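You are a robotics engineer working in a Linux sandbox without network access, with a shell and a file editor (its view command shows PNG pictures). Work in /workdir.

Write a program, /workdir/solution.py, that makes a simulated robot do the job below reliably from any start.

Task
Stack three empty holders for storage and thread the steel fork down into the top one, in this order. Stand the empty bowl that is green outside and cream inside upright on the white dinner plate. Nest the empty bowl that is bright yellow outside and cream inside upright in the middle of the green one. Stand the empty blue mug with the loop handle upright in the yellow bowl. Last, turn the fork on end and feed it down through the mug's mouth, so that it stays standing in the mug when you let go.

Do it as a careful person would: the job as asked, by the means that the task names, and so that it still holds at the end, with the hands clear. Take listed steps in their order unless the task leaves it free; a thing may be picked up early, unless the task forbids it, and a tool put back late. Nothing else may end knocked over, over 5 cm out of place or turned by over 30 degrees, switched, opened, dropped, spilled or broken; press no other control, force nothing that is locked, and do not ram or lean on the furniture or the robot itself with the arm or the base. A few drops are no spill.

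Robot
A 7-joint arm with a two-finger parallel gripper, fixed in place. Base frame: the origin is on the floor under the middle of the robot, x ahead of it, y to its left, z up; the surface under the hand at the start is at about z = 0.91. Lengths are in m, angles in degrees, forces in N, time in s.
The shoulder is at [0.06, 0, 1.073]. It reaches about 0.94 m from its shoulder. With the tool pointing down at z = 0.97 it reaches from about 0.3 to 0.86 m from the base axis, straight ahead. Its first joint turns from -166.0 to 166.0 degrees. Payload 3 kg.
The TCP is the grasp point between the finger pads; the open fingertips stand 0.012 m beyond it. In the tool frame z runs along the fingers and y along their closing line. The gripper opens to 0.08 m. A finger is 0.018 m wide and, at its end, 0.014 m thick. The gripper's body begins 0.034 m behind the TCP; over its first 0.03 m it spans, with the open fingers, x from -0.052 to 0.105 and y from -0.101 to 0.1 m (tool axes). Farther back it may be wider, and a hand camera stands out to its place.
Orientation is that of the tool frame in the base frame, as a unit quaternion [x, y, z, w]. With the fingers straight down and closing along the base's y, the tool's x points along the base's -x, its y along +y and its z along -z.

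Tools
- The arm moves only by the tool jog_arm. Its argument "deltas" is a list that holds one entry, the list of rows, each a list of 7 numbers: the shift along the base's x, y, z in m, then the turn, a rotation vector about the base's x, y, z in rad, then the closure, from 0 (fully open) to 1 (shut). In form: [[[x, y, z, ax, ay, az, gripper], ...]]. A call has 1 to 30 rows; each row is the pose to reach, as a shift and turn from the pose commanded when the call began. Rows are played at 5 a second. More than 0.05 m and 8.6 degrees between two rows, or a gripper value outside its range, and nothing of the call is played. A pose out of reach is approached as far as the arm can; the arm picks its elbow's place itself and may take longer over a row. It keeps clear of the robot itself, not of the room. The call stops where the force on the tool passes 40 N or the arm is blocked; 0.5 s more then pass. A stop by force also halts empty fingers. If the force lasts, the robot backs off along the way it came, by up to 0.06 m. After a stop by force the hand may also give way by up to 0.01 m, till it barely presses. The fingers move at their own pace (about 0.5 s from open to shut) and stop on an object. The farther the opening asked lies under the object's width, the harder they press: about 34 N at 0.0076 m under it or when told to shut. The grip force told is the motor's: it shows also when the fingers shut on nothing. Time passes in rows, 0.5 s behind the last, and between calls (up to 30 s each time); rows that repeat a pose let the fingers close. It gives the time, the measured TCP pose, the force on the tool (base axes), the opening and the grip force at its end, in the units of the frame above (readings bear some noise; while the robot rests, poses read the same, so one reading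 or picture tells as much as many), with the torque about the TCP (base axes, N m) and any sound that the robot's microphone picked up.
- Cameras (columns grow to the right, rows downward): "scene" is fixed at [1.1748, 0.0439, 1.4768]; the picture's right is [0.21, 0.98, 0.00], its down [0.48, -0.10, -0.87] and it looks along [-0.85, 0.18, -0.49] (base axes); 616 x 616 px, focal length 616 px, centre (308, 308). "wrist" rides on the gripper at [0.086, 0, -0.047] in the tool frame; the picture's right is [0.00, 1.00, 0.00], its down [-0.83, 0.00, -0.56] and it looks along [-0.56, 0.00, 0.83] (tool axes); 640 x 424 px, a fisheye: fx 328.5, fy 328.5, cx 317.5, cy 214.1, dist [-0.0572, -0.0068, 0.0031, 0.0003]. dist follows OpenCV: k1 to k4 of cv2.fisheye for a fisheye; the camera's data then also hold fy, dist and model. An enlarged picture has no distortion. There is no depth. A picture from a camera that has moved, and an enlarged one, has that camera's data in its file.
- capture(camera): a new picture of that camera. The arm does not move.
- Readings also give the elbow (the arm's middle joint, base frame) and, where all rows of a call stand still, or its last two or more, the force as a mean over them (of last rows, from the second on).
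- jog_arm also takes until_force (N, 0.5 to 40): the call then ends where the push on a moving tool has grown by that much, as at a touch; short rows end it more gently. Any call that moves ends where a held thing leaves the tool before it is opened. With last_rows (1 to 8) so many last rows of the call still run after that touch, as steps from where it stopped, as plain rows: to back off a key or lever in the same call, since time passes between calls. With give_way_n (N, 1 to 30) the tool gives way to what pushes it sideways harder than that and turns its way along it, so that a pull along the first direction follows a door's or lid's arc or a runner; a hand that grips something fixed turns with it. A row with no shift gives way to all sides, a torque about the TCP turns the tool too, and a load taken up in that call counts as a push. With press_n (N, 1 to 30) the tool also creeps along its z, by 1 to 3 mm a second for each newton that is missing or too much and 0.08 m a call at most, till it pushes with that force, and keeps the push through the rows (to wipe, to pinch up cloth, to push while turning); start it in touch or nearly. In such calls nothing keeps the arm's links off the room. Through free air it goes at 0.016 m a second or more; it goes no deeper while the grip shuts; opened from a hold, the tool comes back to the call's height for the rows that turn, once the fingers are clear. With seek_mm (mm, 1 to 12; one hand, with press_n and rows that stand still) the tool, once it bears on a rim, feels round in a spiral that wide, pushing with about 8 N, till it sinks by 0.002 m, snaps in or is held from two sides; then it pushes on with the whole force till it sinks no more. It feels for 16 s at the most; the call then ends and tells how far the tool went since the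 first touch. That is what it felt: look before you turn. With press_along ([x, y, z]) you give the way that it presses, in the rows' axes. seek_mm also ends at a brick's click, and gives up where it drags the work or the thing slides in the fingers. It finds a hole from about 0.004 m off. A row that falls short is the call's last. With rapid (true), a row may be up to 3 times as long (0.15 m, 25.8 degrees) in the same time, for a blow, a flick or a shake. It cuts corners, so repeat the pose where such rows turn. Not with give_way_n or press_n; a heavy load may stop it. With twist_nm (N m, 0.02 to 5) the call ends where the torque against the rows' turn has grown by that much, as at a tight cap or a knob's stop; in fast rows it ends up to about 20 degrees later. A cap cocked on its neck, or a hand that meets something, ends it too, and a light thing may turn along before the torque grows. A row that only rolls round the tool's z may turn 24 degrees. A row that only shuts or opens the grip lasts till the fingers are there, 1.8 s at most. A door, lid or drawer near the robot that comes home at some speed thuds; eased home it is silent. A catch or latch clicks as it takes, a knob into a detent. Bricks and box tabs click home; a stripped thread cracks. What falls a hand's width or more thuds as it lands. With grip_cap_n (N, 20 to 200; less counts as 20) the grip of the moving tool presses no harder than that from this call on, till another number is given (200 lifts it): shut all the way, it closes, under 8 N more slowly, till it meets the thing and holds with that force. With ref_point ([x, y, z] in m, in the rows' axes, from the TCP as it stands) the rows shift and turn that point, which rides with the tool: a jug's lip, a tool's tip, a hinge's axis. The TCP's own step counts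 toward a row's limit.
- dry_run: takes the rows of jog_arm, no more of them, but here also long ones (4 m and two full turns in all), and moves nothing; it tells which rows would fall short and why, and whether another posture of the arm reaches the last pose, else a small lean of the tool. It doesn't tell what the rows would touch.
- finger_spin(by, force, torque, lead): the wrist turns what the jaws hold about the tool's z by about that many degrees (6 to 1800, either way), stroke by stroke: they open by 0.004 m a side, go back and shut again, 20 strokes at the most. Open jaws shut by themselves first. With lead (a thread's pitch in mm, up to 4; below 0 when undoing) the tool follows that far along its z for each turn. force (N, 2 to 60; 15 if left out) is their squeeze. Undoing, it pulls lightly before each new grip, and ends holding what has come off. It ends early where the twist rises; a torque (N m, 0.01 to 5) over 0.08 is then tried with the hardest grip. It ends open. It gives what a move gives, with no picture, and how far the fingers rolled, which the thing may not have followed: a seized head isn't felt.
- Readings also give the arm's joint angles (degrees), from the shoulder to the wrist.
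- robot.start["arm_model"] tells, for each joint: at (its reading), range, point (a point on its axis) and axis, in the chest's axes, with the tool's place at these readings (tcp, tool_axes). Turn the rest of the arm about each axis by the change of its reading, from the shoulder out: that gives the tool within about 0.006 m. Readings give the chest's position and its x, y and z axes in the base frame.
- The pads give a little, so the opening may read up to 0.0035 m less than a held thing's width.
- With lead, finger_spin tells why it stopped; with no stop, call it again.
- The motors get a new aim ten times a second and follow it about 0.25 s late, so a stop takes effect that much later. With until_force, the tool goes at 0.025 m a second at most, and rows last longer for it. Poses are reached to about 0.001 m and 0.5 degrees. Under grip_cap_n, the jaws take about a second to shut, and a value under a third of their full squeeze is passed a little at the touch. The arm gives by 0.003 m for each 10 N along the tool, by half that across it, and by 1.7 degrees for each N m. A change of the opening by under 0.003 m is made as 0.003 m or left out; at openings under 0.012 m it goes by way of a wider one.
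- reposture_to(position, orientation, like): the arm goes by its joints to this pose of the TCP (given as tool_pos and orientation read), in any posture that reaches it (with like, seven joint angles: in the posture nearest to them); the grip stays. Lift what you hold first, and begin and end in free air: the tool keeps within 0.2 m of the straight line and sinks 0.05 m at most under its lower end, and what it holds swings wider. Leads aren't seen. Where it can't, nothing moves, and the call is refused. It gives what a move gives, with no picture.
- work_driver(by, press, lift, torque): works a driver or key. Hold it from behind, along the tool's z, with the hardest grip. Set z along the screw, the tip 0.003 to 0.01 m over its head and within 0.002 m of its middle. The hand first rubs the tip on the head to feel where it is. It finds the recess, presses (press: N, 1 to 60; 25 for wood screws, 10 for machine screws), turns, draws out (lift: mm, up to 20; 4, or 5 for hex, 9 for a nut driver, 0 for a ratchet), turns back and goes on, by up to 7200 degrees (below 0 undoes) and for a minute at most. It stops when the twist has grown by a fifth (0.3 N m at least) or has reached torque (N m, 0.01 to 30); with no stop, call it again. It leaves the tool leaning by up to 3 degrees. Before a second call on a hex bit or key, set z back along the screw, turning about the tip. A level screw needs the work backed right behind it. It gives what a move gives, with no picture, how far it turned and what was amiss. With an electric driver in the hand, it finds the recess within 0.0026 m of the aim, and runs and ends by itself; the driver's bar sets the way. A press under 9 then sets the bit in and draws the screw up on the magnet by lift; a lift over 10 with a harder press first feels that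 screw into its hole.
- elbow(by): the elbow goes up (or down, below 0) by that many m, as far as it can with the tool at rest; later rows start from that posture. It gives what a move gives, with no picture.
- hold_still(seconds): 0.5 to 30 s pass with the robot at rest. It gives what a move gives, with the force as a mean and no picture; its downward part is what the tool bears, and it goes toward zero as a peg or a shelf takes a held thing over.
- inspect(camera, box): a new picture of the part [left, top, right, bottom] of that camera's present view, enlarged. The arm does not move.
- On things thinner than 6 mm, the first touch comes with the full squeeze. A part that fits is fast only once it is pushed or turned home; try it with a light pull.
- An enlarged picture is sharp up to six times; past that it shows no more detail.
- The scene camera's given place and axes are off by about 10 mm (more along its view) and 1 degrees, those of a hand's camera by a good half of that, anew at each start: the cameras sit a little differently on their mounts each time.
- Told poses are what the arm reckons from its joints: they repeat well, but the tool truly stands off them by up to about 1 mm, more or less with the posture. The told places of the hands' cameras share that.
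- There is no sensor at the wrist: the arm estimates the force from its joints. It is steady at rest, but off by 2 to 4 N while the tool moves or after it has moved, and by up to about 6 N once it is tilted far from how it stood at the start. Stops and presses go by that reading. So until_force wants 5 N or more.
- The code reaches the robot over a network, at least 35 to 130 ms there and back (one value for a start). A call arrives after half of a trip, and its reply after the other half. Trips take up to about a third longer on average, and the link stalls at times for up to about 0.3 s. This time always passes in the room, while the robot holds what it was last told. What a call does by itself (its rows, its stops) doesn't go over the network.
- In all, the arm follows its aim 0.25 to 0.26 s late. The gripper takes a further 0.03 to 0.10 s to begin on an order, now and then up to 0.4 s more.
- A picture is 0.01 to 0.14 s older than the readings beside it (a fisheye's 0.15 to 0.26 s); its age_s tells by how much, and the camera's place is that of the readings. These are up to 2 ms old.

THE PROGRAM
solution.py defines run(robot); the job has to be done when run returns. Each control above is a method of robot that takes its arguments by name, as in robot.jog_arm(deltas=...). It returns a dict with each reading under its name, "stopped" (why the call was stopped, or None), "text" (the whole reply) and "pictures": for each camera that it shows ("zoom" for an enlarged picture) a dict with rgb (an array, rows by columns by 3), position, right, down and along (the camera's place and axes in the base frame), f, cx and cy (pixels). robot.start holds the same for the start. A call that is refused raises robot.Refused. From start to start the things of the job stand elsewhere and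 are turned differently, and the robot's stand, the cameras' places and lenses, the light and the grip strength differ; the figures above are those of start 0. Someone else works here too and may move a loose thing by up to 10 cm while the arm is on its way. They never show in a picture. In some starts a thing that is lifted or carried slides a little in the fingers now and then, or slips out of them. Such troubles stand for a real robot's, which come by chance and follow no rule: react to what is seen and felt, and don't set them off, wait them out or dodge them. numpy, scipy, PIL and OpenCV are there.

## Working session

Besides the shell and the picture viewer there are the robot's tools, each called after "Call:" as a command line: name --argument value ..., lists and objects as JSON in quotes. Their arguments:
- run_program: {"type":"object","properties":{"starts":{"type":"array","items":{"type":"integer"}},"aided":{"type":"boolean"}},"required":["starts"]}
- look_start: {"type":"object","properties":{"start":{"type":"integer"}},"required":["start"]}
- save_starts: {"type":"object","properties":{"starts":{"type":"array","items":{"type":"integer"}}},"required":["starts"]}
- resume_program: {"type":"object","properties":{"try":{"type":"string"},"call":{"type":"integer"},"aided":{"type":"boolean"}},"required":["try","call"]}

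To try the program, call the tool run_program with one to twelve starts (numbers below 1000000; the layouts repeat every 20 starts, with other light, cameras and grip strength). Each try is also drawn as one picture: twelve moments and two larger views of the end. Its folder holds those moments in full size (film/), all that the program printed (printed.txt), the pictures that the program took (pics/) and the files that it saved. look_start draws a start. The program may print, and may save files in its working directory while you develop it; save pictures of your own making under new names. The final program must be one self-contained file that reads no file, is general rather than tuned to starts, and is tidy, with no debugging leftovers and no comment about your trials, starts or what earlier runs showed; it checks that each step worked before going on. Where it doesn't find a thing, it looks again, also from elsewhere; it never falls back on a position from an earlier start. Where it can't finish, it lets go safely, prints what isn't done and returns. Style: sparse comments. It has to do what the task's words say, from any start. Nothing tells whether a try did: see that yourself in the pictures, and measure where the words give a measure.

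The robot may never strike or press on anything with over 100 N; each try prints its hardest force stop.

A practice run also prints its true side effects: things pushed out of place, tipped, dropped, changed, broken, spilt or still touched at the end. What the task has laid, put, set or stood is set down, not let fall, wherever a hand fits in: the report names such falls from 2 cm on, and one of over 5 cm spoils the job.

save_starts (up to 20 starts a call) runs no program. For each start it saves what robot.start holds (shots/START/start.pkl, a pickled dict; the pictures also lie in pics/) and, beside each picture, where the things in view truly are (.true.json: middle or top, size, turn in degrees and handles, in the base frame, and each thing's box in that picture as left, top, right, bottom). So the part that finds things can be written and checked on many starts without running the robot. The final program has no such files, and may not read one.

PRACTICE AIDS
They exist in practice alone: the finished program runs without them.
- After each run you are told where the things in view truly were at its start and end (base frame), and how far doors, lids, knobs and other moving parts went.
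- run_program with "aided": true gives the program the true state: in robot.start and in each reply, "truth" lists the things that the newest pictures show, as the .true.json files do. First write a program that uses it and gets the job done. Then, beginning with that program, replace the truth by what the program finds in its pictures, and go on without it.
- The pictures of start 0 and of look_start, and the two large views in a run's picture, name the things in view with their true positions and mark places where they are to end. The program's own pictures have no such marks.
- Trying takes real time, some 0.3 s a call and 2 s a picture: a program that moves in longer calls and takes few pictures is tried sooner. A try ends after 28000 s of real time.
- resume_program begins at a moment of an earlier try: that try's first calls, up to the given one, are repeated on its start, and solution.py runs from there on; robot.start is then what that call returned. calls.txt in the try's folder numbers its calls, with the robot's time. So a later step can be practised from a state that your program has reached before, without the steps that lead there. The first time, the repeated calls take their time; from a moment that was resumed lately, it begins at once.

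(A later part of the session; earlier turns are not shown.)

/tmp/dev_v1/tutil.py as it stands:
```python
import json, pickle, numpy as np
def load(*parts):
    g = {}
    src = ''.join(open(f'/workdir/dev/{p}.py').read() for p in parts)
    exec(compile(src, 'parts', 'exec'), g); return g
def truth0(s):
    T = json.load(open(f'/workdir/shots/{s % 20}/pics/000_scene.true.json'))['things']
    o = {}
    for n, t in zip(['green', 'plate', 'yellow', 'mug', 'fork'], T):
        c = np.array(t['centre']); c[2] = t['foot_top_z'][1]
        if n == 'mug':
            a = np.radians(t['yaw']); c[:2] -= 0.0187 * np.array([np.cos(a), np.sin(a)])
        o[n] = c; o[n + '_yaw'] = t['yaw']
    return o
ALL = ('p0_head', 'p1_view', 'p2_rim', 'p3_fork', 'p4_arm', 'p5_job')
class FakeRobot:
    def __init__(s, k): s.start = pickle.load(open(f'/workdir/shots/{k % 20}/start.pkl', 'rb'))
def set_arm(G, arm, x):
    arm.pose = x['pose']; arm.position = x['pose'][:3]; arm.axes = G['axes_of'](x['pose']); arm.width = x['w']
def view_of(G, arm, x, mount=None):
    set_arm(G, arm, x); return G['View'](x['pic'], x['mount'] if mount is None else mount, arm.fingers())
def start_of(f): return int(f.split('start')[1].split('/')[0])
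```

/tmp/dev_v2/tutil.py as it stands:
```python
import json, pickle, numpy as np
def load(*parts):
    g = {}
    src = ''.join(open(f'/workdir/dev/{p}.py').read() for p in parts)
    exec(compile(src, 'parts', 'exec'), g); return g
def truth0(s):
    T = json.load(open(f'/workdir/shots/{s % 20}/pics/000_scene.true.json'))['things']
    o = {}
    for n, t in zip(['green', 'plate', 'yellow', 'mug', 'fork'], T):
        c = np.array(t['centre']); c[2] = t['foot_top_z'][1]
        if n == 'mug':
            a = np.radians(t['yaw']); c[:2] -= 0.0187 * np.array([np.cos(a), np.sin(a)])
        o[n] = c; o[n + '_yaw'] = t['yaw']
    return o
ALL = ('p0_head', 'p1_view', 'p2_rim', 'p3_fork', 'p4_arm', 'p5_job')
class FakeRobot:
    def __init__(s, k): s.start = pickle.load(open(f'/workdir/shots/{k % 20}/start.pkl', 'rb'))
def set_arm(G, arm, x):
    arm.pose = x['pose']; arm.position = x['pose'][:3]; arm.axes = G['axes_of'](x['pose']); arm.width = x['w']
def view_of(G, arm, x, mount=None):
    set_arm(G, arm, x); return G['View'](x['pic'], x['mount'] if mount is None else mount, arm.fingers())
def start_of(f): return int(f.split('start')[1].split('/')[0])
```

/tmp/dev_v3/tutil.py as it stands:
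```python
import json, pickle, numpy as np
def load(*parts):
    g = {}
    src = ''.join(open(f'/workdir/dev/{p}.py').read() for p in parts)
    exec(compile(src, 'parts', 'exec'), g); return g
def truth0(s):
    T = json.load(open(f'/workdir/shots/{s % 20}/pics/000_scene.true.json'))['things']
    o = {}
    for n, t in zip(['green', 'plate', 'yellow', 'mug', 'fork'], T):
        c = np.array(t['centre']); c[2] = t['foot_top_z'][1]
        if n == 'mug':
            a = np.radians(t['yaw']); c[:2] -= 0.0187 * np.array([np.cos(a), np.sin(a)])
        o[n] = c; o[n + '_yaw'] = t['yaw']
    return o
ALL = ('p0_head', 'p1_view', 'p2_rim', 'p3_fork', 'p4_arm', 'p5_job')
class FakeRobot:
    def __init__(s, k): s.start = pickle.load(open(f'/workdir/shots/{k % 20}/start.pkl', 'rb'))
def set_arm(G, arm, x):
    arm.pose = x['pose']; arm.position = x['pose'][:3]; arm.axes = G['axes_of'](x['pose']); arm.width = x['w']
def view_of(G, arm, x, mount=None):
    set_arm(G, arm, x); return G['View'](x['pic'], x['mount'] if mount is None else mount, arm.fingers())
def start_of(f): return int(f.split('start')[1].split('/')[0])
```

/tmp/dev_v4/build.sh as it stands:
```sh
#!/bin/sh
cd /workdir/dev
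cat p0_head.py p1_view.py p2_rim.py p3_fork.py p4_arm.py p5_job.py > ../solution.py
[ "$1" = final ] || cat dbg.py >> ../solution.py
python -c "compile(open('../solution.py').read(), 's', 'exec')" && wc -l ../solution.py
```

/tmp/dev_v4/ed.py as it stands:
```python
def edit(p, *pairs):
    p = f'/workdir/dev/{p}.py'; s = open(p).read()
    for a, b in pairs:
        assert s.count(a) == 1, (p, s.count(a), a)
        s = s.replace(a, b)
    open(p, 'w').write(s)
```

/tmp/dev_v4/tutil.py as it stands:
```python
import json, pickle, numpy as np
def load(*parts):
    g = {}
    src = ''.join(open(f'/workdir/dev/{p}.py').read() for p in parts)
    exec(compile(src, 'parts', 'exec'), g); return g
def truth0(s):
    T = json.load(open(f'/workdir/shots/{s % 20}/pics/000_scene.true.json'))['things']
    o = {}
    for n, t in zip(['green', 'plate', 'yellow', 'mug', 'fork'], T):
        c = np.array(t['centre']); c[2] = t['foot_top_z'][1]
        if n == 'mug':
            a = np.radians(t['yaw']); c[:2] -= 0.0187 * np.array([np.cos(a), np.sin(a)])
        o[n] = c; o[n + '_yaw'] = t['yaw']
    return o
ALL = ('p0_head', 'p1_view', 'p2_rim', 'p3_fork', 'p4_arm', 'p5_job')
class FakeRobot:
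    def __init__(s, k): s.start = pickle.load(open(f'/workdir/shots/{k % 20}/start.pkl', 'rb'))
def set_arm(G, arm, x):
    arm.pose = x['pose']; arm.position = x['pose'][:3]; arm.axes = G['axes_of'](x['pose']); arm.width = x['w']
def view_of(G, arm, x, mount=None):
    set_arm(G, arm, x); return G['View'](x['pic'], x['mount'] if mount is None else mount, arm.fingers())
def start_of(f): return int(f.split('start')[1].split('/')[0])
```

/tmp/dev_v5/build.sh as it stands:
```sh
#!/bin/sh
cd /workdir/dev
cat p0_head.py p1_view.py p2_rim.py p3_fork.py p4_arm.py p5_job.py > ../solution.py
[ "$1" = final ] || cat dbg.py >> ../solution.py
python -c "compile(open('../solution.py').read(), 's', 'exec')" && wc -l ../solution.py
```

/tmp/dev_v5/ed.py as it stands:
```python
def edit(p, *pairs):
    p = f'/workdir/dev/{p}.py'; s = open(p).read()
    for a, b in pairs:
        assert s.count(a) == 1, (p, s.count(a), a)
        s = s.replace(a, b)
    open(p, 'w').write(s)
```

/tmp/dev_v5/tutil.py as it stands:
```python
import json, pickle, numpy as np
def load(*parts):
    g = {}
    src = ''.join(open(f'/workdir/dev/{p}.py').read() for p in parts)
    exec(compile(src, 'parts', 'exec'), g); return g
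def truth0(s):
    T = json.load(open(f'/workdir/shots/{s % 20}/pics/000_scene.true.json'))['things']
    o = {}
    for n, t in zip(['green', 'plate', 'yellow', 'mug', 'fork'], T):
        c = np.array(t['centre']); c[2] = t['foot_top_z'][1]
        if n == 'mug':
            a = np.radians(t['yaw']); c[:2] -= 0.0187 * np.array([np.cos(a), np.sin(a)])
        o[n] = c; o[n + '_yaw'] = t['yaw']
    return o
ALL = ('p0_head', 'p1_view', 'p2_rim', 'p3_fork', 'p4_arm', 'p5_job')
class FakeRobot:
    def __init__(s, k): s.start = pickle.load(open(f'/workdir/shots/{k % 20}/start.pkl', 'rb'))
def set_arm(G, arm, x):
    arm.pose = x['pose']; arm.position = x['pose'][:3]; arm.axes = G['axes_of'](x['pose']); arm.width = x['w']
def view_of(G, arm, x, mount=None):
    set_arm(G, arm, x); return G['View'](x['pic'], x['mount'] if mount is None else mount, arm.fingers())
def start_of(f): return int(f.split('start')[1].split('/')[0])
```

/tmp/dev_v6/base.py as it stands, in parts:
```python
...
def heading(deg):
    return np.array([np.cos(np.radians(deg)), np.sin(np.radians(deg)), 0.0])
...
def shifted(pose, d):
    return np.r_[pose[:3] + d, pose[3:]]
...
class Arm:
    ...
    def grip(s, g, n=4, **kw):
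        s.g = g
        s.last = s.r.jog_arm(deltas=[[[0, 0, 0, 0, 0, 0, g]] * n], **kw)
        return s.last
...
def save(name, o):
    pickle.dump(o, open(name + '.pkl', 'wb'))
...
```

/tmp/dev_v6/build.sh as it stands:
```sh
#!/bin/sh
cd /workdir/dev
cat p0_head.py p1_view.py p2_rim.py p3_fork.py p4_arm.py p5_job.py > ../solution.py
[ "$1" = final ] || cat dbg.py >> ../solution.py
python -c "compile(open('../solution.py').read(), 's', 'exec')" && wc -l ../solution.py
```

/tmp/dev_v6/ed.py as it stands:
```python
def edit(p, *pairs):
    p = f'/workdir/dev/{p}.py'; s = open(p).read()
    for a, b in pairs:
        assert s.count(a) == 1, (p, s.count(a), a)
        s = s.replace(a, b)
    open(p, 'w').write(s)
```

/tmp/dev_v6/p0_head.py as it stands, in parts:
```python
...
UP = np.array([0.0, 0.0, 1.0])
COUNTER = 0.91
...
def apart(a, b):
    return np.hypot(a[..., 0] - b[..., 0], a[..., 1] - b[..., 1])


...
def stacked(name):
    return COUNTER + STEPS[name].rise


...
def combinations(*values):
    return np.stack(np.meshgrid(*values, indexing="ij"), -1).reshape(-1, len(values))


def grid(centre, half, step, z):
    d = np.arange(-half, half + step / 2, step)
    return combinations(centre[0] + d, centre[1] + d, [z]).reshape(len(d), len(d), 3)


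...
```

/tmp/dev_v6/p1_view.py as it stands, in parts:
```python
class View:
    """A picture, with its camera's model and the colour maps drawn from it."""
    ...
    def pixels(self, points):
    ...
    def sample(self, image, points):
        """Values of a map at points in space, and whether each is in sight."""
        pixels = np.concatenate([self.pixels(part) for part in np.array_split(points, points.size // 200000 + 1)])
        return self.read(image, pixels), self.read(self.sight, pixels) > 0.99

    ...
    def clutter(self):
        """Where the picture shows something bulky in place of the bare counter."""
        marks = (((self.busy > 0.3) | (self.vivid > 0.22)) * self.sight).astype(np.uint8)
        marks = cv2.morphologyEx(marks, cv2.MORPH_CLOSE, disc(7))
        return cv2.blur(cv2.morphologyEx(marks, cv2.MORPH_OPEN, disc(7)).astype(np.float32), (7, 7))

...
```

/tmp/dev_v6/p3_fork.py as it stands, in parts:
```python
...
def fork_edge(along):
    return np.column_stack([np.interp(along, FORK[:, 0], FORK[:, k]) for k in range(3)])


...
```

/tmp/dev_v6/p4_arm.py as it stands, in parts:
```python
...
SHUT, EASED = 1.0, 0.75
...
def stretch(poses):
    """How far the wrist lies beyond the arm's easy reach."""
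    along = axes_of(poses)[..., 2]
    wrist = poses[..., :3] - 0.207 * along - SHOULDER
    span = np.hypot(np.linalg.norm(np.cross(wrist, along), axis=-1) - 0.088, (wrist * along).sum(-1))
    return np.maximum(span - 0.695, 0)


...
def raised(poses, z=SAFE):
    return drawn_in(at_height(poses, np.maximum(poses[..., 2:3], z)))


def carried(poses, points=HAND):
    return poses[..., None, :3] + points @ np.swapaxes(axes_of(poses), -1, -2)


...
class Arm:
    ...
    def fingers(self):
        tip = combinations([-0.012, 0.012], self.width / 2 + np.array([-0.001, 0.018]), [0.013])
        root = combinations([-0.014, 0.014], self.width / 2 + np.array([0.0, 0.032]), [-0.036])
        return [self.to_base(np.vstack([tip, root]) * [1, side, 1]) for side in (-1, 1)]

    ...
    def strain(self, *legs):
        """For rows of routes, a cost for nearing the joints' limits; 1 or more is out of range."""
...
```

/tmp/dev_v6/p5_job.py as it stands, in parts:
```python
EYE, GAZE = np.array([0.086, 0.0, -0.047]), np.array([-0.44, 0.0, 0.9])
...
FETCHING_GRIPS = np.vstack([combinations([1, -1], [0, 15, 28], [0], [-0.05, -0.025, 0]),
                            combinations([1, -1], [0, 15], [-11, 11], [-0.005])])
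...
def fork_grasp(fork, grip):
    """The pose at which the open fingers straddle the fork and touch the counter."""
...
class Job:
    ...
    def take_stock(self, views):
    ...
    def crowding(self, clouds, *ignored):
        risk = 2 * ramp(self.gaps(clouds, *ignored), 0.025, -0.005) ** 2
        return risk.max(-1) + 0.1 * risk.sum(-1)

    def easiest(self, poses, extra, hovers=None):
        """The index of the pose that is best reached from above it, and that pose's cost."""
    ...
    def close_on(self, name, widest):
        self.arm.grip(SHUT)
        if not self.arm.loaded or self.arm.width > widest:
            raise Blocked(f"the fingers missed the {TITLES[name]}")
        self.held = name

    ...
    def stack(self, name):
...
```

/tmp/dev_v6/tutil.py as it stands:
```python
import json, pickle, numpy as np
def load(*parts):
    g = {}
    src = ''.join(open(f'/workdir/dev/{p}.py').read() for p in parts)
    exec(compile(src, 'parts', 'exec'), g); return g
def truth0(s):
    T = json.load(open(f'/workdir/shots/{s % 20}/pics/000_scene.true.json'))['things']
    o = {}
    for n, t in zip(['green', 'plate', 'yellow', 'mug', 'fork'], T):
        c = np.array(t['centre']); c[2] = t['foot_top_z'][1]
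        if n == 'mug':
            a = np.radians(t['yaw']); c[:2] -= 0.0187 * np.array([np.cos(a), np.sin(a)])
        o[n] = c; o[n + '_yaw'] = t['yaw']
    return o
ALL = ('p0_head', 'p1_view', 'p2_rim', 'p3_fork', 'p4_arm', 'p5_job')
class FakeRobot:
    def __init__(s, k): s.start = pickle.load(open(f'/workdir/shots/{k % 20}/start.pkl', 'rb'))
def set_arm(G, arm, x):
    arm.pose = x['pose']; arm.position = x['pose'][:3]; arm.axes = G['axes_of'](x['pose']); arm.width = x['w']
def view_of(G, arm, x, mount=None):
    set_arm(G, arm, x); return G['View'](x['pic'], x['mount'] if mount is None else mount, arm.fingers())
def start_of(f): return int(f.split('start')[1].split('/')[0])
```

```bash
cd /workdir && sed -n '/fork_stands/,$p' runs/047_start335/trace.txt | cut -c1-170 | head -40; cat dev/t23.py
```

```text
 75  157.5 fork_stands False w 0.0198 yaw 150  mug sup 1.00 tilt 6/3 e [-0. -4.  4.] h -1 | yellow sup 0.87 tilt 0/0 e [-1. -0.  0.] |
 77  163.2 seek_fork  w 0.0198 yaw 118  fork sc 0.65 e [-4.  2. -0.] yaw -0 tilt 0/0 |
      cost 2.93 extra 2.57
 77  163.2 plan_fork ([1.0, 35.0, 0.0, -0.05], 2.93) w 0.0198 yaw 118 
      cost 2.95 extra 2.89
 77  163.2 plan_fork ([-1.0, 0.0, 11.0, -0.005], 2.95) w 0.0198 yaw 118 
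 84  181.2 pick_fork raised Blocked('the fingers missed the fork')
Trying again: the fingers missed the fork
 87  185.4 put_back  w 0.02 yaw 67 
 87  185.4 fork_stands False w 0.02 yaw 67  mug sup 1.00 tilt 6/3 e [-0. -4.  4.] h -1 | yellow sup 0.87 tilt 0/0 e [-1. -0.  0.] |
      ~ fork moved [-0.034  0.04   0.   ] tilt 0
 89  188.3 seek_fork  w 0.02 yaw 67  fork sc 0.67 e [-3.  4. -0.] yaw -0 tilt 0/0 |
      cost 3.92 extra 3.60
 89  188.3 plan_fork ([1.0, 35.0, 0.0, -0.05], 3.92) w 0.02 yaw 67 
      cost 1.48 extra 0.78
 89  188.3 plan_fork ([-1.0, 0.0, 11.0, -0.005], 1.48) w 0.02 yaw 67 
 96  205.1 pick_fork raised Blocked('the fingers missed the fork')
Trying again: the fingers missed the fork
 99  209.3 put_back  w 0.02 yaw 65 
 99  209.3 fork_stands False w 0.02 yaw 65  mug sup 1.00 tilt 6/3 e [-0. -4.  4.] h -1 | yellow sup 0.87 tilt 0/0 e [-1. -0.  0.] |
      ~ fork moved [0.007 0.011 0.   ] tilt 0
101  212.0 seek_fork  w 0.02 yaw 66  fork sc 0.67 e [-4.  5. -0.] yaw -0 tilt 0/0 |
      cost 4.21 extra 3.86
101  212.0 plan_fork ([1.0, 30.0, 0.0, -0.045], 4.21) w 0.02 yaw 66 
      cost 3.51 extra 2.59
101  212.0 plan_fork ([1.0, 15.0, -11.0, -0.005], 3.51) w 0.02 yaw 66 
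109  235.7 pick_fork  w 0.0062 yaw -113  fork sc 0.68 hold [-0. -0. 21.] ang 14.9 e [2. 6. 1.] yaw 0 tilt 0/0 |
      route [11 14 17 18 18 18 18 18 15 12  9  6  8  9  6  4  4  4  4]
116  255.3 put_back  w 0.0202 yaw 87 
116  255.3 fork_stands False w 0.0202 yaw 87  mug sup 1.00 tilt 6/3 e [-0. -4.  4.] h -1 | yellow sup 0.87 tilt 0/0 e [-1. -0.  0.] |
      ~ fork moved [ 0.032 -0.159  0.   ] tilt 0
118  257.6 seek_fork  w 0.0202 yaw 87  fork sc 0.66 e [ 3. -4. -0.] yaw -0 tilt 0/0 |
118  257.6 plan_fork ([1.0, 30.0, 0.0, -0.045], 0.0) w 0.0202 yaw 87 
125  273.1 pick_fork  w 0.0088 yaw 83  fork sc 0.69 hold [31. -0. 37.] ang 30.0 e [ 2. -4. -0.] yaw -0 tilt 0/0 |
126  273.1 check_fork 4.442922382877783e-15 w 0.0088 yaw 83  fork sc 0.64 hold [30.  1. 38.] ang 30.0 e [ 2. -5. -2.] yaw 1 tilt 0/0 |
      route [4]
129  278.2 check_fork 4.230172569502862e-15 w 0.0088 yaw 84  fork sc 0.67 hold [30.  0. 38.] ang 30.0 e [ 2. -4. -2.] yaw -0 tilt 0/0 |
132  289.4 check_fork 1.9999746029335739 w 0.0088 yaw -55  fork sc 0.71 hold [31.  0. 37.] ang 28.0 e [-1.  3. -0.] yaw 1 tilt 66/68 |
133  289.4 glance [0.56  0.37  1.048] w 0.0088 yaw -55 
137  298.4 check_fork 8.033719574390807e-15 w 0.0088 yaw -58  fork sc 0.65 hold [31.  0. 37.] ang 28.0 e [-1.  3.  0.] yaw -0 tilt 68/70 |
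import sys, glob, time, os; sys.path.insert(0, 'dev')
from tutil import *
G = load(*ALL); globals().update(G)
ims = []
for f in sys.argv[1:]:
    L = pickle.load(open(f + '/log.pkl', 'rb')); j = Job(FakeRobot(start_of(f + '/')))
    S = [x for x in L if 'survey' in x['by']]; y = L[len(S)]
    j.rims = {k: Rim(*v, 0, 0) for k, v in y['rims'].items()}; j.handle = y['handle']
    V = [view_of(G, j.arm, x, y['mount']) for x in S]; bare = [j.past_dishes(v) for v in V]
    front = find_front(bare, np.array([r.centre for r in j.rims.values()]))
    P = grid([0.55, 0.42], 0.5, 0.0028, COUNTER + 0.04)[::-1, ::-1]
    acc = 0; w = 1e-9
    for v in V:
        k = v.sample(v.light, P)[1] / ((P - v.position) ** 2).sum(-1) ** 6
        acc = acc + np.stack([v.sample(v.rgb[..., c].astype(np.float32), P)[0] for c in range(3)], -1) * k[..., None]; w = w + k
    top = (acc / w[..., None]).astype(np.uint8)
    col = [top]
    Q = P[None] + (np.arange(0.01, 0.17, 0.01) - 0.04)[:, None, None, None] * UP
    marks, seen = zip(*(v.sample(b.clutter, Q) for v, b in zip(V, bare)))
    ratio = np.sum(marks, 0) / (np.sum(seen, 0) + 0.2)
    for thr in (0.6, 0.75):
        H = np.cumprod(ratio > thr, 0).sum(0) * (front.inland(P) > 0.03)
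        im = cv2.applyColorMap((H * 16).clip(0, 255).astype(np.uint8), cv2.COLORMAP_TURBO)[..., ::-1]
        col.append(np.where(H[..., None] > 0, 0.7 * im + 0.3 * top, top).astype(np.uint8))
    ims.append(np.vstack(col))
cv2.imwrite('/tmp/a.png', np.hstack(ims)[..., ::-1])
```

```bash
cd /workdir && sed -n 76,100p runs/047_start335/calls.txt | awk '{printf "%s:%s:%s ", $1,$2,substr($4,1,3)}'; cat > solution.py <<'E'
import numpy as np
def run(robot):
    s = robot.start
    print('at', s['tool_pos'], s['gripper_width'], s['contact_force'], s.get('moment'), s.get('stopped'))
    robot.capture(camera="wrist"); robot.inspect(camera="scene", box=[0, 300, 300, 600])
    for k in range(2):
        o = robot.jog_arm(deltas=[[[0, 0, 0, 0, 0, 0, 1.0]] * (2 if k == 0 else 4)])
        print(o['tool_pos'], o['gripper_width'], o['gripper_force'], o['contact_force'], o['moment'])
    robot.capture(camera="wrist"); robot.inspect(camera="scene", box=[0, 300, 300, 600])
E
```

```text
76:163.2:jog 77:163.3:cap 78:168.4:jog 79:172.9:jog 80:173.1:cap 81:176.6:jog 82:178.6:jog 83:179.6:jog 84:181.2:jog 85:182.8:jog 86:184.2:jog 87:185.4:jog 88:188.3:jog 89:188.4:cap 90:191.8:jog 91:196.7:jog 92:196.8:cap 93:200.4:jog 94:202.5:jog 95:203.5:jog 96:205.1:jog 97:206.7:jog 98:208.1:jog 99:209.3:jog 100:212.0:jog 
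```

Call:
resume_program --try "047_start335" --call 83 --aided true

```text
start 335: the program ran to its end; ended at 183 s after 6 calls; force stops 0; side effects: none; picture: runs/048_start335/film.png
truly, at the start (base frame, m): cereal bowl middle [0.424, 0.632, 0.944], turned -64.0 degrees; dinner plate middle [0.528, 0.394, 0.922], turned -45.0 degrees; cereal bowl middle [0.669, 0.104, 0.944], turned 133.0 degrees; mug middle [0.262, 0.512, 0.957], turned -35.0 degrees; fork middle [0.21, 0.783, 0.921], turned 141.0 degrees
truly, at the end (base frame, m): cereal bowl middle [0.528, 0.394, 0.95], turned -69.0 degrees; dinner plate middle [0.528, 0.394, 0.922], turned -45.0 degrees; cereal bowl middle [0.524, 0.395, 0.975], turned 128.0 degrees; fork middle [0.176, 0.823, 0.921], turned 142.0 degrees; cheese bowl middle [0.346, 0.856, 0.946], turned -45.0 degrees; silicone spatula middle [0.29, 0.99, 0.916], turned 48.0 degrees; oven dish middle [0.19, 1.153, 0.94], turned 43.0 degrees; mixing bowl middle [0.658, 0.772, 0.966], turned -45.0 degrees
truly, parts that move: top worktop unit drawer slides from 0 (shut) to 475 (open) mm: 0 at the start, 0 to 0 on the way, 0 at the end; second worktop unit drawer slides from 0 (shut) to 475 (open) mm: 0 at the start, 0 to 0 on the way, 0 at the end
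at [0.2206, 0.7719, 0.9289] 0.0318 [2.3, 1.3, -0.6] [-0.17, 0.24, -0.06] None
[0.2206, 0.7719, 0.9289] 0.0 25.5 [2.3, 1.3, -0.7] [-0.17, 0.25, -0.07]
[0.2207, 0.7719, 0.9289] 0.0 25.8 [2.3, 1.3, -0.6] [-0.17, 0.25, -0.06]
```

```bash
cd /workdir && ls runs/048_start335/pics; python - <<'E'
from PIL import Image
import glob
fs=sorted(glob.glob('/workdir/runs/048_start335/pics/*.png'))[-4:]
print(fs)
im=Image.new('RGB',(1100,848))
for i,f in enumerate(fs):
    p=Image.open(f).convert('RGB')
    if i%2: p=p.resize((424,424))
    im.paste(p,(650*(i%2),424*(i//2)))
im.save('/tmp/a.png')
E
```

```text
107_wrist.json
107_wrist.png
108_zoom.json
108_zoom.png
111_wrist.json
111_wrist.png
112_zoom.json
112_zoom.png
['/workdir/runs/048_start335/pics/107_wrist.png', '/workdir/runs/048_start335/pics/108_zoom.png', '/workdir/runs/048_start335/pics/111_wrist.png', '/workdir/runs/048_start335/pics/112_zoom.png']
```

View /tmp/a.png

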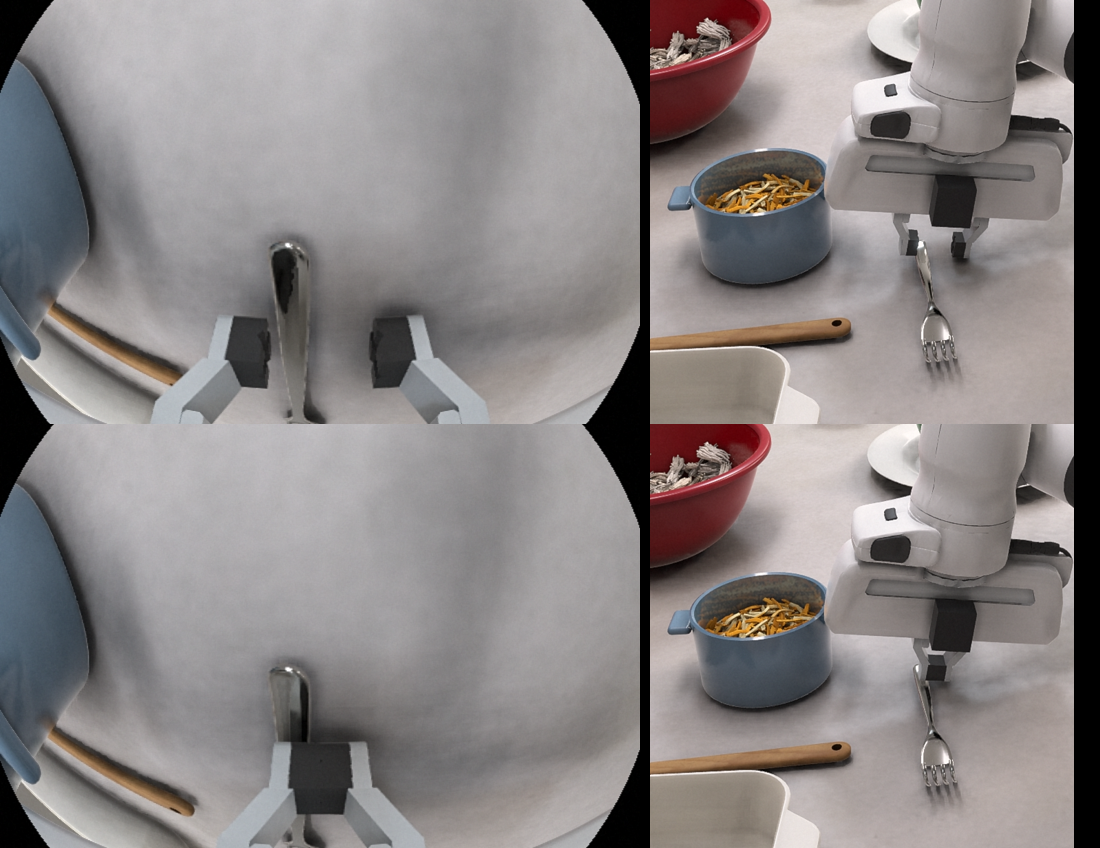

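Call:
resume_program --try "047_start335" --call 95 --aided true

```text
start 335: the program ran to its end; ended at 207 s after 6 calls; force stops 0; side effects: fork is still touched; picture: runs/049_start335/film.png
truly, at the start (base frame, m): cereal bowl middle [0.424, 0.632, 0.944], turned -64.0 degrees; dinner plate middle [0.528, 0.394, 0.922], turned -45.0 degrees; cereal bowl middle [0.669, 0.104, 0.944], turned 133.0 degrees; mug middle [0.262, 0.512, 0.957], turned -35.0 degrees; fork middle [0.21, 0.783, 0.921], turned 141.0 degrees
truly, at the end (base frame, m): cereal bowl middle [0.528, 0.394, 0.95], turned -69.0 degrees; dinner plate middle [0.528, 0.394, 0.922], turned -45.0 degrees; cereal bowl middle [0.524, 0.395, 0.975], turned 128.0 degrees; mug middle [0.535, 0.389, 1.001], turned -35.0 degrees; fork middle [0.179, 0.828, 0.921], turned 144.0 degrees; cheese bowl middle [0.346, 0.856, 0.946], turned -45.0 degrees; silicone spatula middle [0.29, 0.99, 0.916], turned 48.0 degrees; oven dish middle [0.19, 1.153, 0.94], turned 43.0 degrees
at [0.1903, 0.81, 0.9289] 0.032 [1.5, 1.3, 0.5] [-0.23, 0.15, 0.15] None
[0.19, 0.8103, 0.9312] 0.0 25.5 [0.7, 1.2, 5.8] [-0.2, 0.15, 0.1]
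[0.19, 0.8103, 0.9312] 0.0 25.5 [0.8, 1.3, 5.7] [-0.2, 0.16, 0.1]
```

```bash
cd /workdir && cat > dev/t51.py <<'E'
import sys, glob, json; sys.path.insert(0, '/workdir/dev')
from tutil import *
from PIL import Image
G = load(*ALL); globals().update(G)
def pics(run):
    out=[]
    for f in sorted(glob.glob(f'/workdir/runs/{run}/pics/*_wrist.png'))[1:]:
        p=json.load(open(f[:-3]+'json')); p['rgb']=np.array(Image.open(f).convert('RGB')); out.append(p)
    return out
CAM=np.array([[0,1,0],[-0.83,0,-0.56],[-0.56,0,0.83]]).T
def view(j,p,w=0.08):
    v=View(p); a=j.arm; a.axes=Rotation.from_matrix(v.told[1]@np.linalg.inv(CAM)).as_matrix(); a.position=v.told[0]-a.axes@EYE; a.width=w
    return View(p,j.mount,a.fingers())
def survey(run):
    j=Job(FakeRobot(start_of(run+'/'))); P=pics(run)
    V=[view(j,p) for p in P if p['position'][2]>1.27][:12]
    n=next(k for k,p in enumerate(P) if p['position'][2]<1.27); V=V[:n]
    j.take_stock(V); return j,V,P
if __name__=='__main__':
  ims=[]
  for run in sys.argv[1:]:
    j,V,P=survey(run); print(run,len(V),j.fork and np.round(j.fork.origin,3),j.front)
    Q=grid([0.35,0.7],0.35,0.002,COUNTER+0.04)[::-1,::-1]
    acc=0;w=1e-9
    for v in V:
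        k=v.sample(v.light,Q)[1]/((Q-v.position)**2).sum(-1)**6
        acc=acc+np.stack([v.sample(v.rgb[...,c].astype(np.float32),Q)[0] for c in range(3)],-1)*k[...,None]; w=w+k
    top=(acc/w[...,None]).astype(np.uint8)
    H=sum((j.clutter(Q+(h-0.04)*UP)<0.001).astype(int) for h in np.arange(0.01,0.15,0.01))
    im=cv2.applyColorMap((H*18).clip(0,255).astype(np.uint8),cv2.COLORMAP_TURBO)[...,::-1]
    row=[np.where(H[...,None]>0,0.6*im+0.4*top,top).astype(np.uint8)]
    c=np.array([0.346,0.856,0.95]); near=sorted(V,key=lambda v:np.linalg.norm(v.position-c))[:3]
    for v in near:
        m=v.pixels(c).astype(int); a=np.pad(v.rgb,((90,90),(90,90),(0,0))); b=np.pad(v.clutter,90)
        sl=np.s_[max(m[1],0):max(m[1],0)+176,max(m[0],0):max(m[0],0)+176]
        t=np.vstack([a[sl],(np.dstack([b[sl]]*3)*255).astype(np.uint8)]); row.append(cv2.resize(t,(176,row[0].shape[0])))
    ims.append(np.hstack(row))
  cv2.imwrite('/tmp/b.png',np.vstack(ims)[...,::-1])
E
python dev/t51.py 046_start335 047_start335 045_start315; python - <<'E'
from PIL import Image
import glob
fs=sorted(glob.glob('/workdir/runs/049_start335/pics/*.png'))[-4:]
im=Image.new('RGB',(1100,848))
for i,f in enumerate(fs):
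    p=Image.open(f).convert('RGB')
    if i%2: p=p.resize((424,424))
    im.paste(p,(650*(i%2),424*(i//2)))
im.resize((825,636)).save('/tmp/a.png')
E
```

```text
046_start335 6 [0.212 0.776 0.91 ] Front(inward=array([0.70710678, 0.70710678, 0.        ]), distance=np.float64(0.47000000000000003))
047_start335 6 [0.212 0.776 0.91 ] Front(inward=array([0.70710678, 0.70710678, 0.        ]), distance=np.float64(0.47000000000000003))
045_start315 6 [0.212 0.78  0.91 ] Front(inward=array([0.70710678, 0.70710678, 0.        ]), distance=np.float64(0.47000000000000003))
```

View /tmp/a.png

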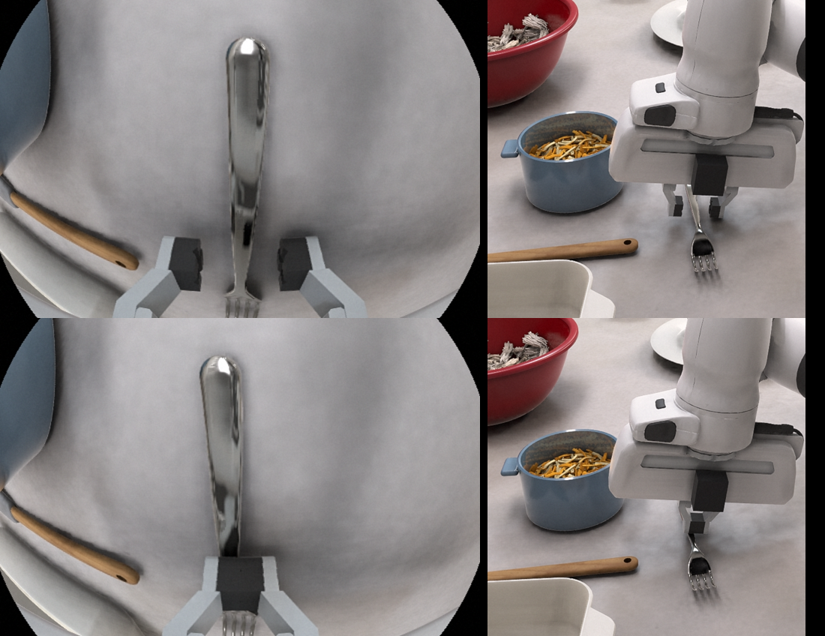

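View /tmp/b.png

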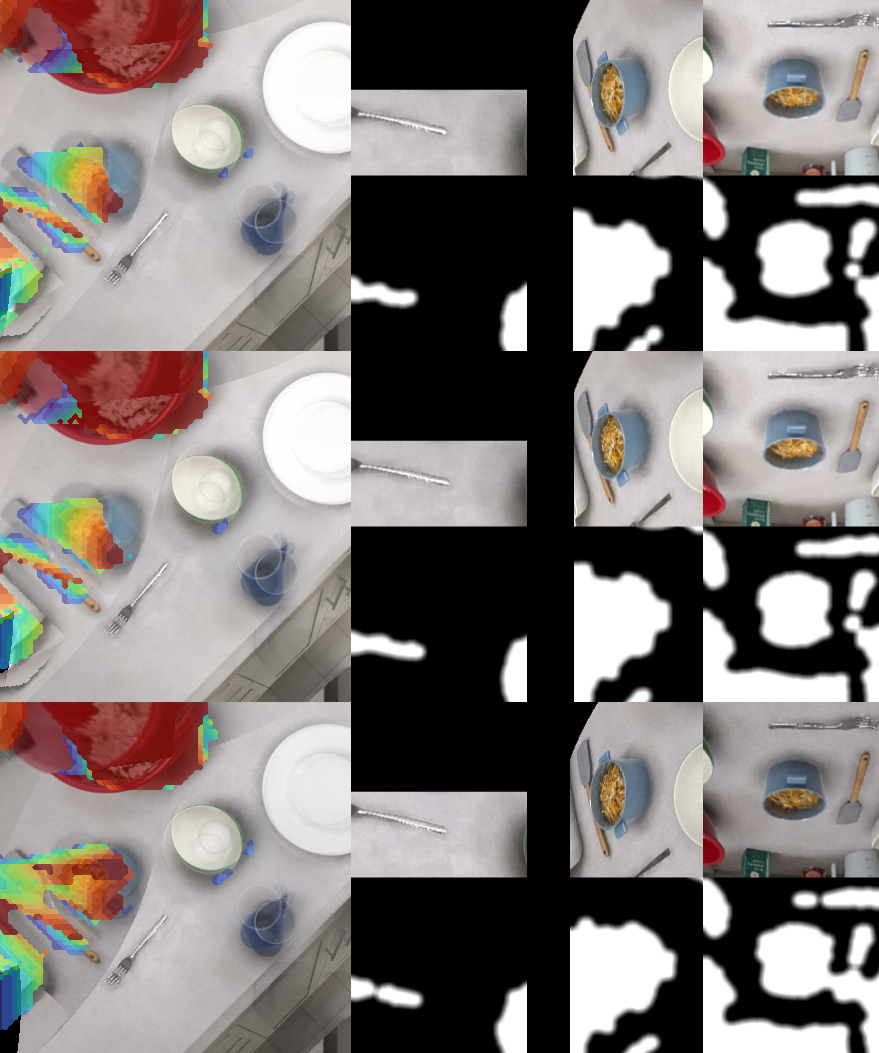

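```bash
cd /workdir/dev && python - <<'E'
from ed import edit
edit('p5_job',
('[0], [-0.05, -0.025, 0]),','[0], [-0.065, -0.045, -0.025, 0, 0.065]),'),
('@ [0, 0, 0.025, 8]','@ [0, 0, 0.07, 8]'),
('''            cost += (apart(poses, pose) < 0.04) & (np.abs(poses[:, 3] - pose[3]) < 25)
''','''            cost += (apart(poses, pose) < 0.04) & (np.abs(poses - pose)[:, 3:] < [25, 90, 8]).all(1)
'''),
('''        arm = self.arm
        arm.closure = 0.6
''','''        arm, width = self.arm, 2 * fork_edge([grip[3]])[0, 1]
        arm.closure = min(0.6, closure_for(width + 0.018))
'''),
('self.close_on("fork", 0.015)','self.close_on("fork", width + 0.008)'),
('''        if arm.closure > EASED:
            arm.grip(EASED)
''','''        if arm.closure == SHUT:
            arm.grip(min(EASED, closure_for(arm.width + 0.01)))
'''))
edit('p4_arm',('''def axes_of(poses):''','''def closure_for(opening):
    return max(1 - opening / 0.08, 0)


def axes_of(poses):'''))
E
cat > t52.py <<'E'
import sys; sys.path.insert(0,'/workdir/dev')
from t51 import *
for run in sys.argv[1:]:
    j,V,P=survey(run)
    for n in ('green','yellow','mug'): j.rims[n]=j.rims[n]._replace(centre=np.r_[j.rims['plate'].centre[:2],stacked(n)])
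    f=j.fork
    if f.axes[:,0]@heading(141)<0: f=f._replace(axes=f.axes*[-1,-1,1])
    poses=np.array([fork_grasp(f,g) for g in FETCHING_GRIPS])
    c=j.crowding(carried(poses)); k,cost=j.easiest(poses,c+np.abs(FETCHING_GRIPS)@[0,0,0.07,8])
    print(run,FETCHING_GRIPS[k],round(cost,2),round(c[k],2)); print(np.round(c[:30].reshape(6,5),1).tolist(),np.round(c[30:],1))
E
python t52.py 046_start335 047_start335 045_start315; sh build.sh
```

```text
046_start335 [ 1.    28.     0.    -0.065] 1.92 1.11
[[2.8, 2.7, 3.0, 2.8, 0.7], [2.4, 2.8, 2.7, 3.1, 1.3], [1.1, 2.6, 2.7, 3.1, 2.7], [2.8, 2.7, 3.0, 2.8, 0.7], [2.7, 2.8, 3.1, 2.8, 1.4], [2.8, 3.1, 3.0, 2.9, 1.6]] [2.6 3.3 2.6 3.5 3.3 2.6 3.1 2.5]
047_start335 [ 1.    28.     0.    -0.065] 1.94 1.13
[[2.9, 2.8, 3.0, 3.0, 0.6], [2.4, 2.8, 2.8, 3.2, 1.2], [1.1, 2.6, 2.8, 3.1, 2.7], [2.9, 2.8, 3.0, 3.0, 0.6], [2.9, 2.9, 3.1, 2.9, 1.6], [2.9, 3.1, 3.0, 3.0, 2.1]] [2.7 3.4 2.3 3.6 3.4 2.7 3.2 2.6]
045_start315 [ 1.    28.     0.    -0.065] 3.6 2.77
[[3.2, 3.3, 3.2, 2.9, 0.5], [3.1, 3.2, 3.2, 3.2, 1.6], [2.8, 3.2, 3.2, 3.3, 2.9], [3.2, 3.3, 3.2, 2.9, 0.5], [3.3, 3.2, 3.1, 3.0, 1.8], [3.3, 3.2, 3.0, 3.1, 1.9]] [2.6 3.4 2.8 3.6 3.4 2.6 3.1 2.6]
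1503 ../solution.py
```

```bash
cd /workdir/dev && cat >> t52.py <<'E'
    for g in combinations([1,-1],[0,8,15],[0],[0.04,0.05,0.065]):
        p=fork_grasp(f,g)[None]; h=shifted(p,0.07*UP)
        print(g,np.round(p[0],3),round(float(np.hypot(*p[0,:2])),3),'stretch',stretch(h).round(3),stretch(p).round(3),'strain',j.arm.strain(raised(h),h,p).round(2),'crowd',j.crowding(carried(p)).round(2))
E
python t52.py 047_start335
```

```text
047_start335 [ 1.    28.     0.    -0.065] 1.94 1.13
[[2.9, 2.8, 3.0, 3.0, 0.6], [2.4, 2.8, 2.8, 3.2, 1.2], [1.1, 2.6, 2.8, 3.1, 2.7], [2.9, 2.8, 3.0, 3.0, 0.6], [2.9, 2.9, 3.1, 2.9, 1.6], [2.9, 3.1, 3.0, 3.0, 2.1]] [2.7 3.4 2.3 3.6 3.4 2.7 3.2 2.6]
[1.   0.   0.   0.04] [  0.181   0.802   0.922 -40.      0.      0.   ] 0.822 stretch [0.039] [0.03] strain [5.36] crowd [2.87]
[1.   0.   0.   0.05] [  0.174   0.808   0.922 -40.      0.      0.   ] 0.827 stretch [0.044] [0.035] strain [8.65] crowd [1.81]
[1.    0.    0.    0.065] [  0.162   0.818   0.922 -40.      0.      0.   ] 0.834 stretch [0.052] [0.043] strain [11.65] crowd [0.55]
[1.   8.   0.   0.04] [  0.181   0.802   0.923 -40.      8.      0.   ] 0.822 stretch [0.024] [0.015] strain [2.19] crowd [2.97]
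[1.   8.   0.   0.05] [  0.174   0.808   0.923 -40.      8.      0.   ] 0.827 stretch [0.028] [0.02] strain [3.2] crowd [2.56]
[1.    8.    0.    0.065] [  0.162   0.818   0.923 -40.      8.      0.   ] 0.834 stretch [0.036] [0.028] strain [4.23] crowd [0.68]
[ 1.   15.    0.    0.04] [  0.181   0.802   0.924 -40.     15.      0.   ] 0.822 stretch [0.011] [0.003] strain [1.31] crowd [3.07]
[ 1.   15.    0.    0.05] [  0.174   0.808   0.924 -40.     15.      0.   ] 0.827 stretch [0.015] [0.008] strain [1.4] crowd [2.89]
[ 1.    15.     0.     0.065] [  0.162   0.818   0.924 -40.     15.      0.   ] 0.834 stretch [0.023] [0.015] strain [1.93] crowd [1.25]
[-1.    0.    0.    0.04] [  0.181   0.802   0.922 140.      0.      0.   ] 0.822 stretch [0.039] [0.03] strain [4.87] crowd [2.87]
[-1.    0.    0.    0.05] [  0.174   0.808   0.922 140.      0.      0.   ] 0.827 stretch [0.044] [0.035] strain [4.92] crowd [1.81]
[-1.     0.     0.     0.065] [  0.162   0.818   0.922 140.      0.      0.   ] 0.834 stretch [0.052] [0.043] strain [7.08] crowd [0.55]
[-1.    8.    0.    0.04] [  0.181   0.802   0.923 140.      8.      0.   ] 0.822 stretch [0.055] [0.046] strain [15.02] crowd [2.57]
[-1.    8.    0.    0.05] [  0.174   0.808   0.923 140.      8.      0.   ] 0.827 stretch [0.061] [0.052] strain [15.28] crowd [1.42]
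[-1.     8.     0.     0.065] [  0.162   0.818   0.923 140.      8.      0.   ] 0.834 stretch [0.069] [0.06] strain [19.46] crowd [1.2]
[-1.   15.    0.    0.04] [  0.181   0.802   0.924 140.     15.      0.   ] 0.822 stretch [0.07] [0.061] strain [14.36] crowd [2.36]
[-1.   15.    0.    0.05] [  0.174   0.808   0.924 140.     15.      0.   ] 0.827 stretch [0.075] [0.066] strain [17.36] crowd [1.23]
[-1.    15.     0.     0.065] [  0.162   0.818   0.924 140.     15.      0.   ] 0.834 stretch [0.084] [0.075] strain [26.27] crowd [1.62]
```

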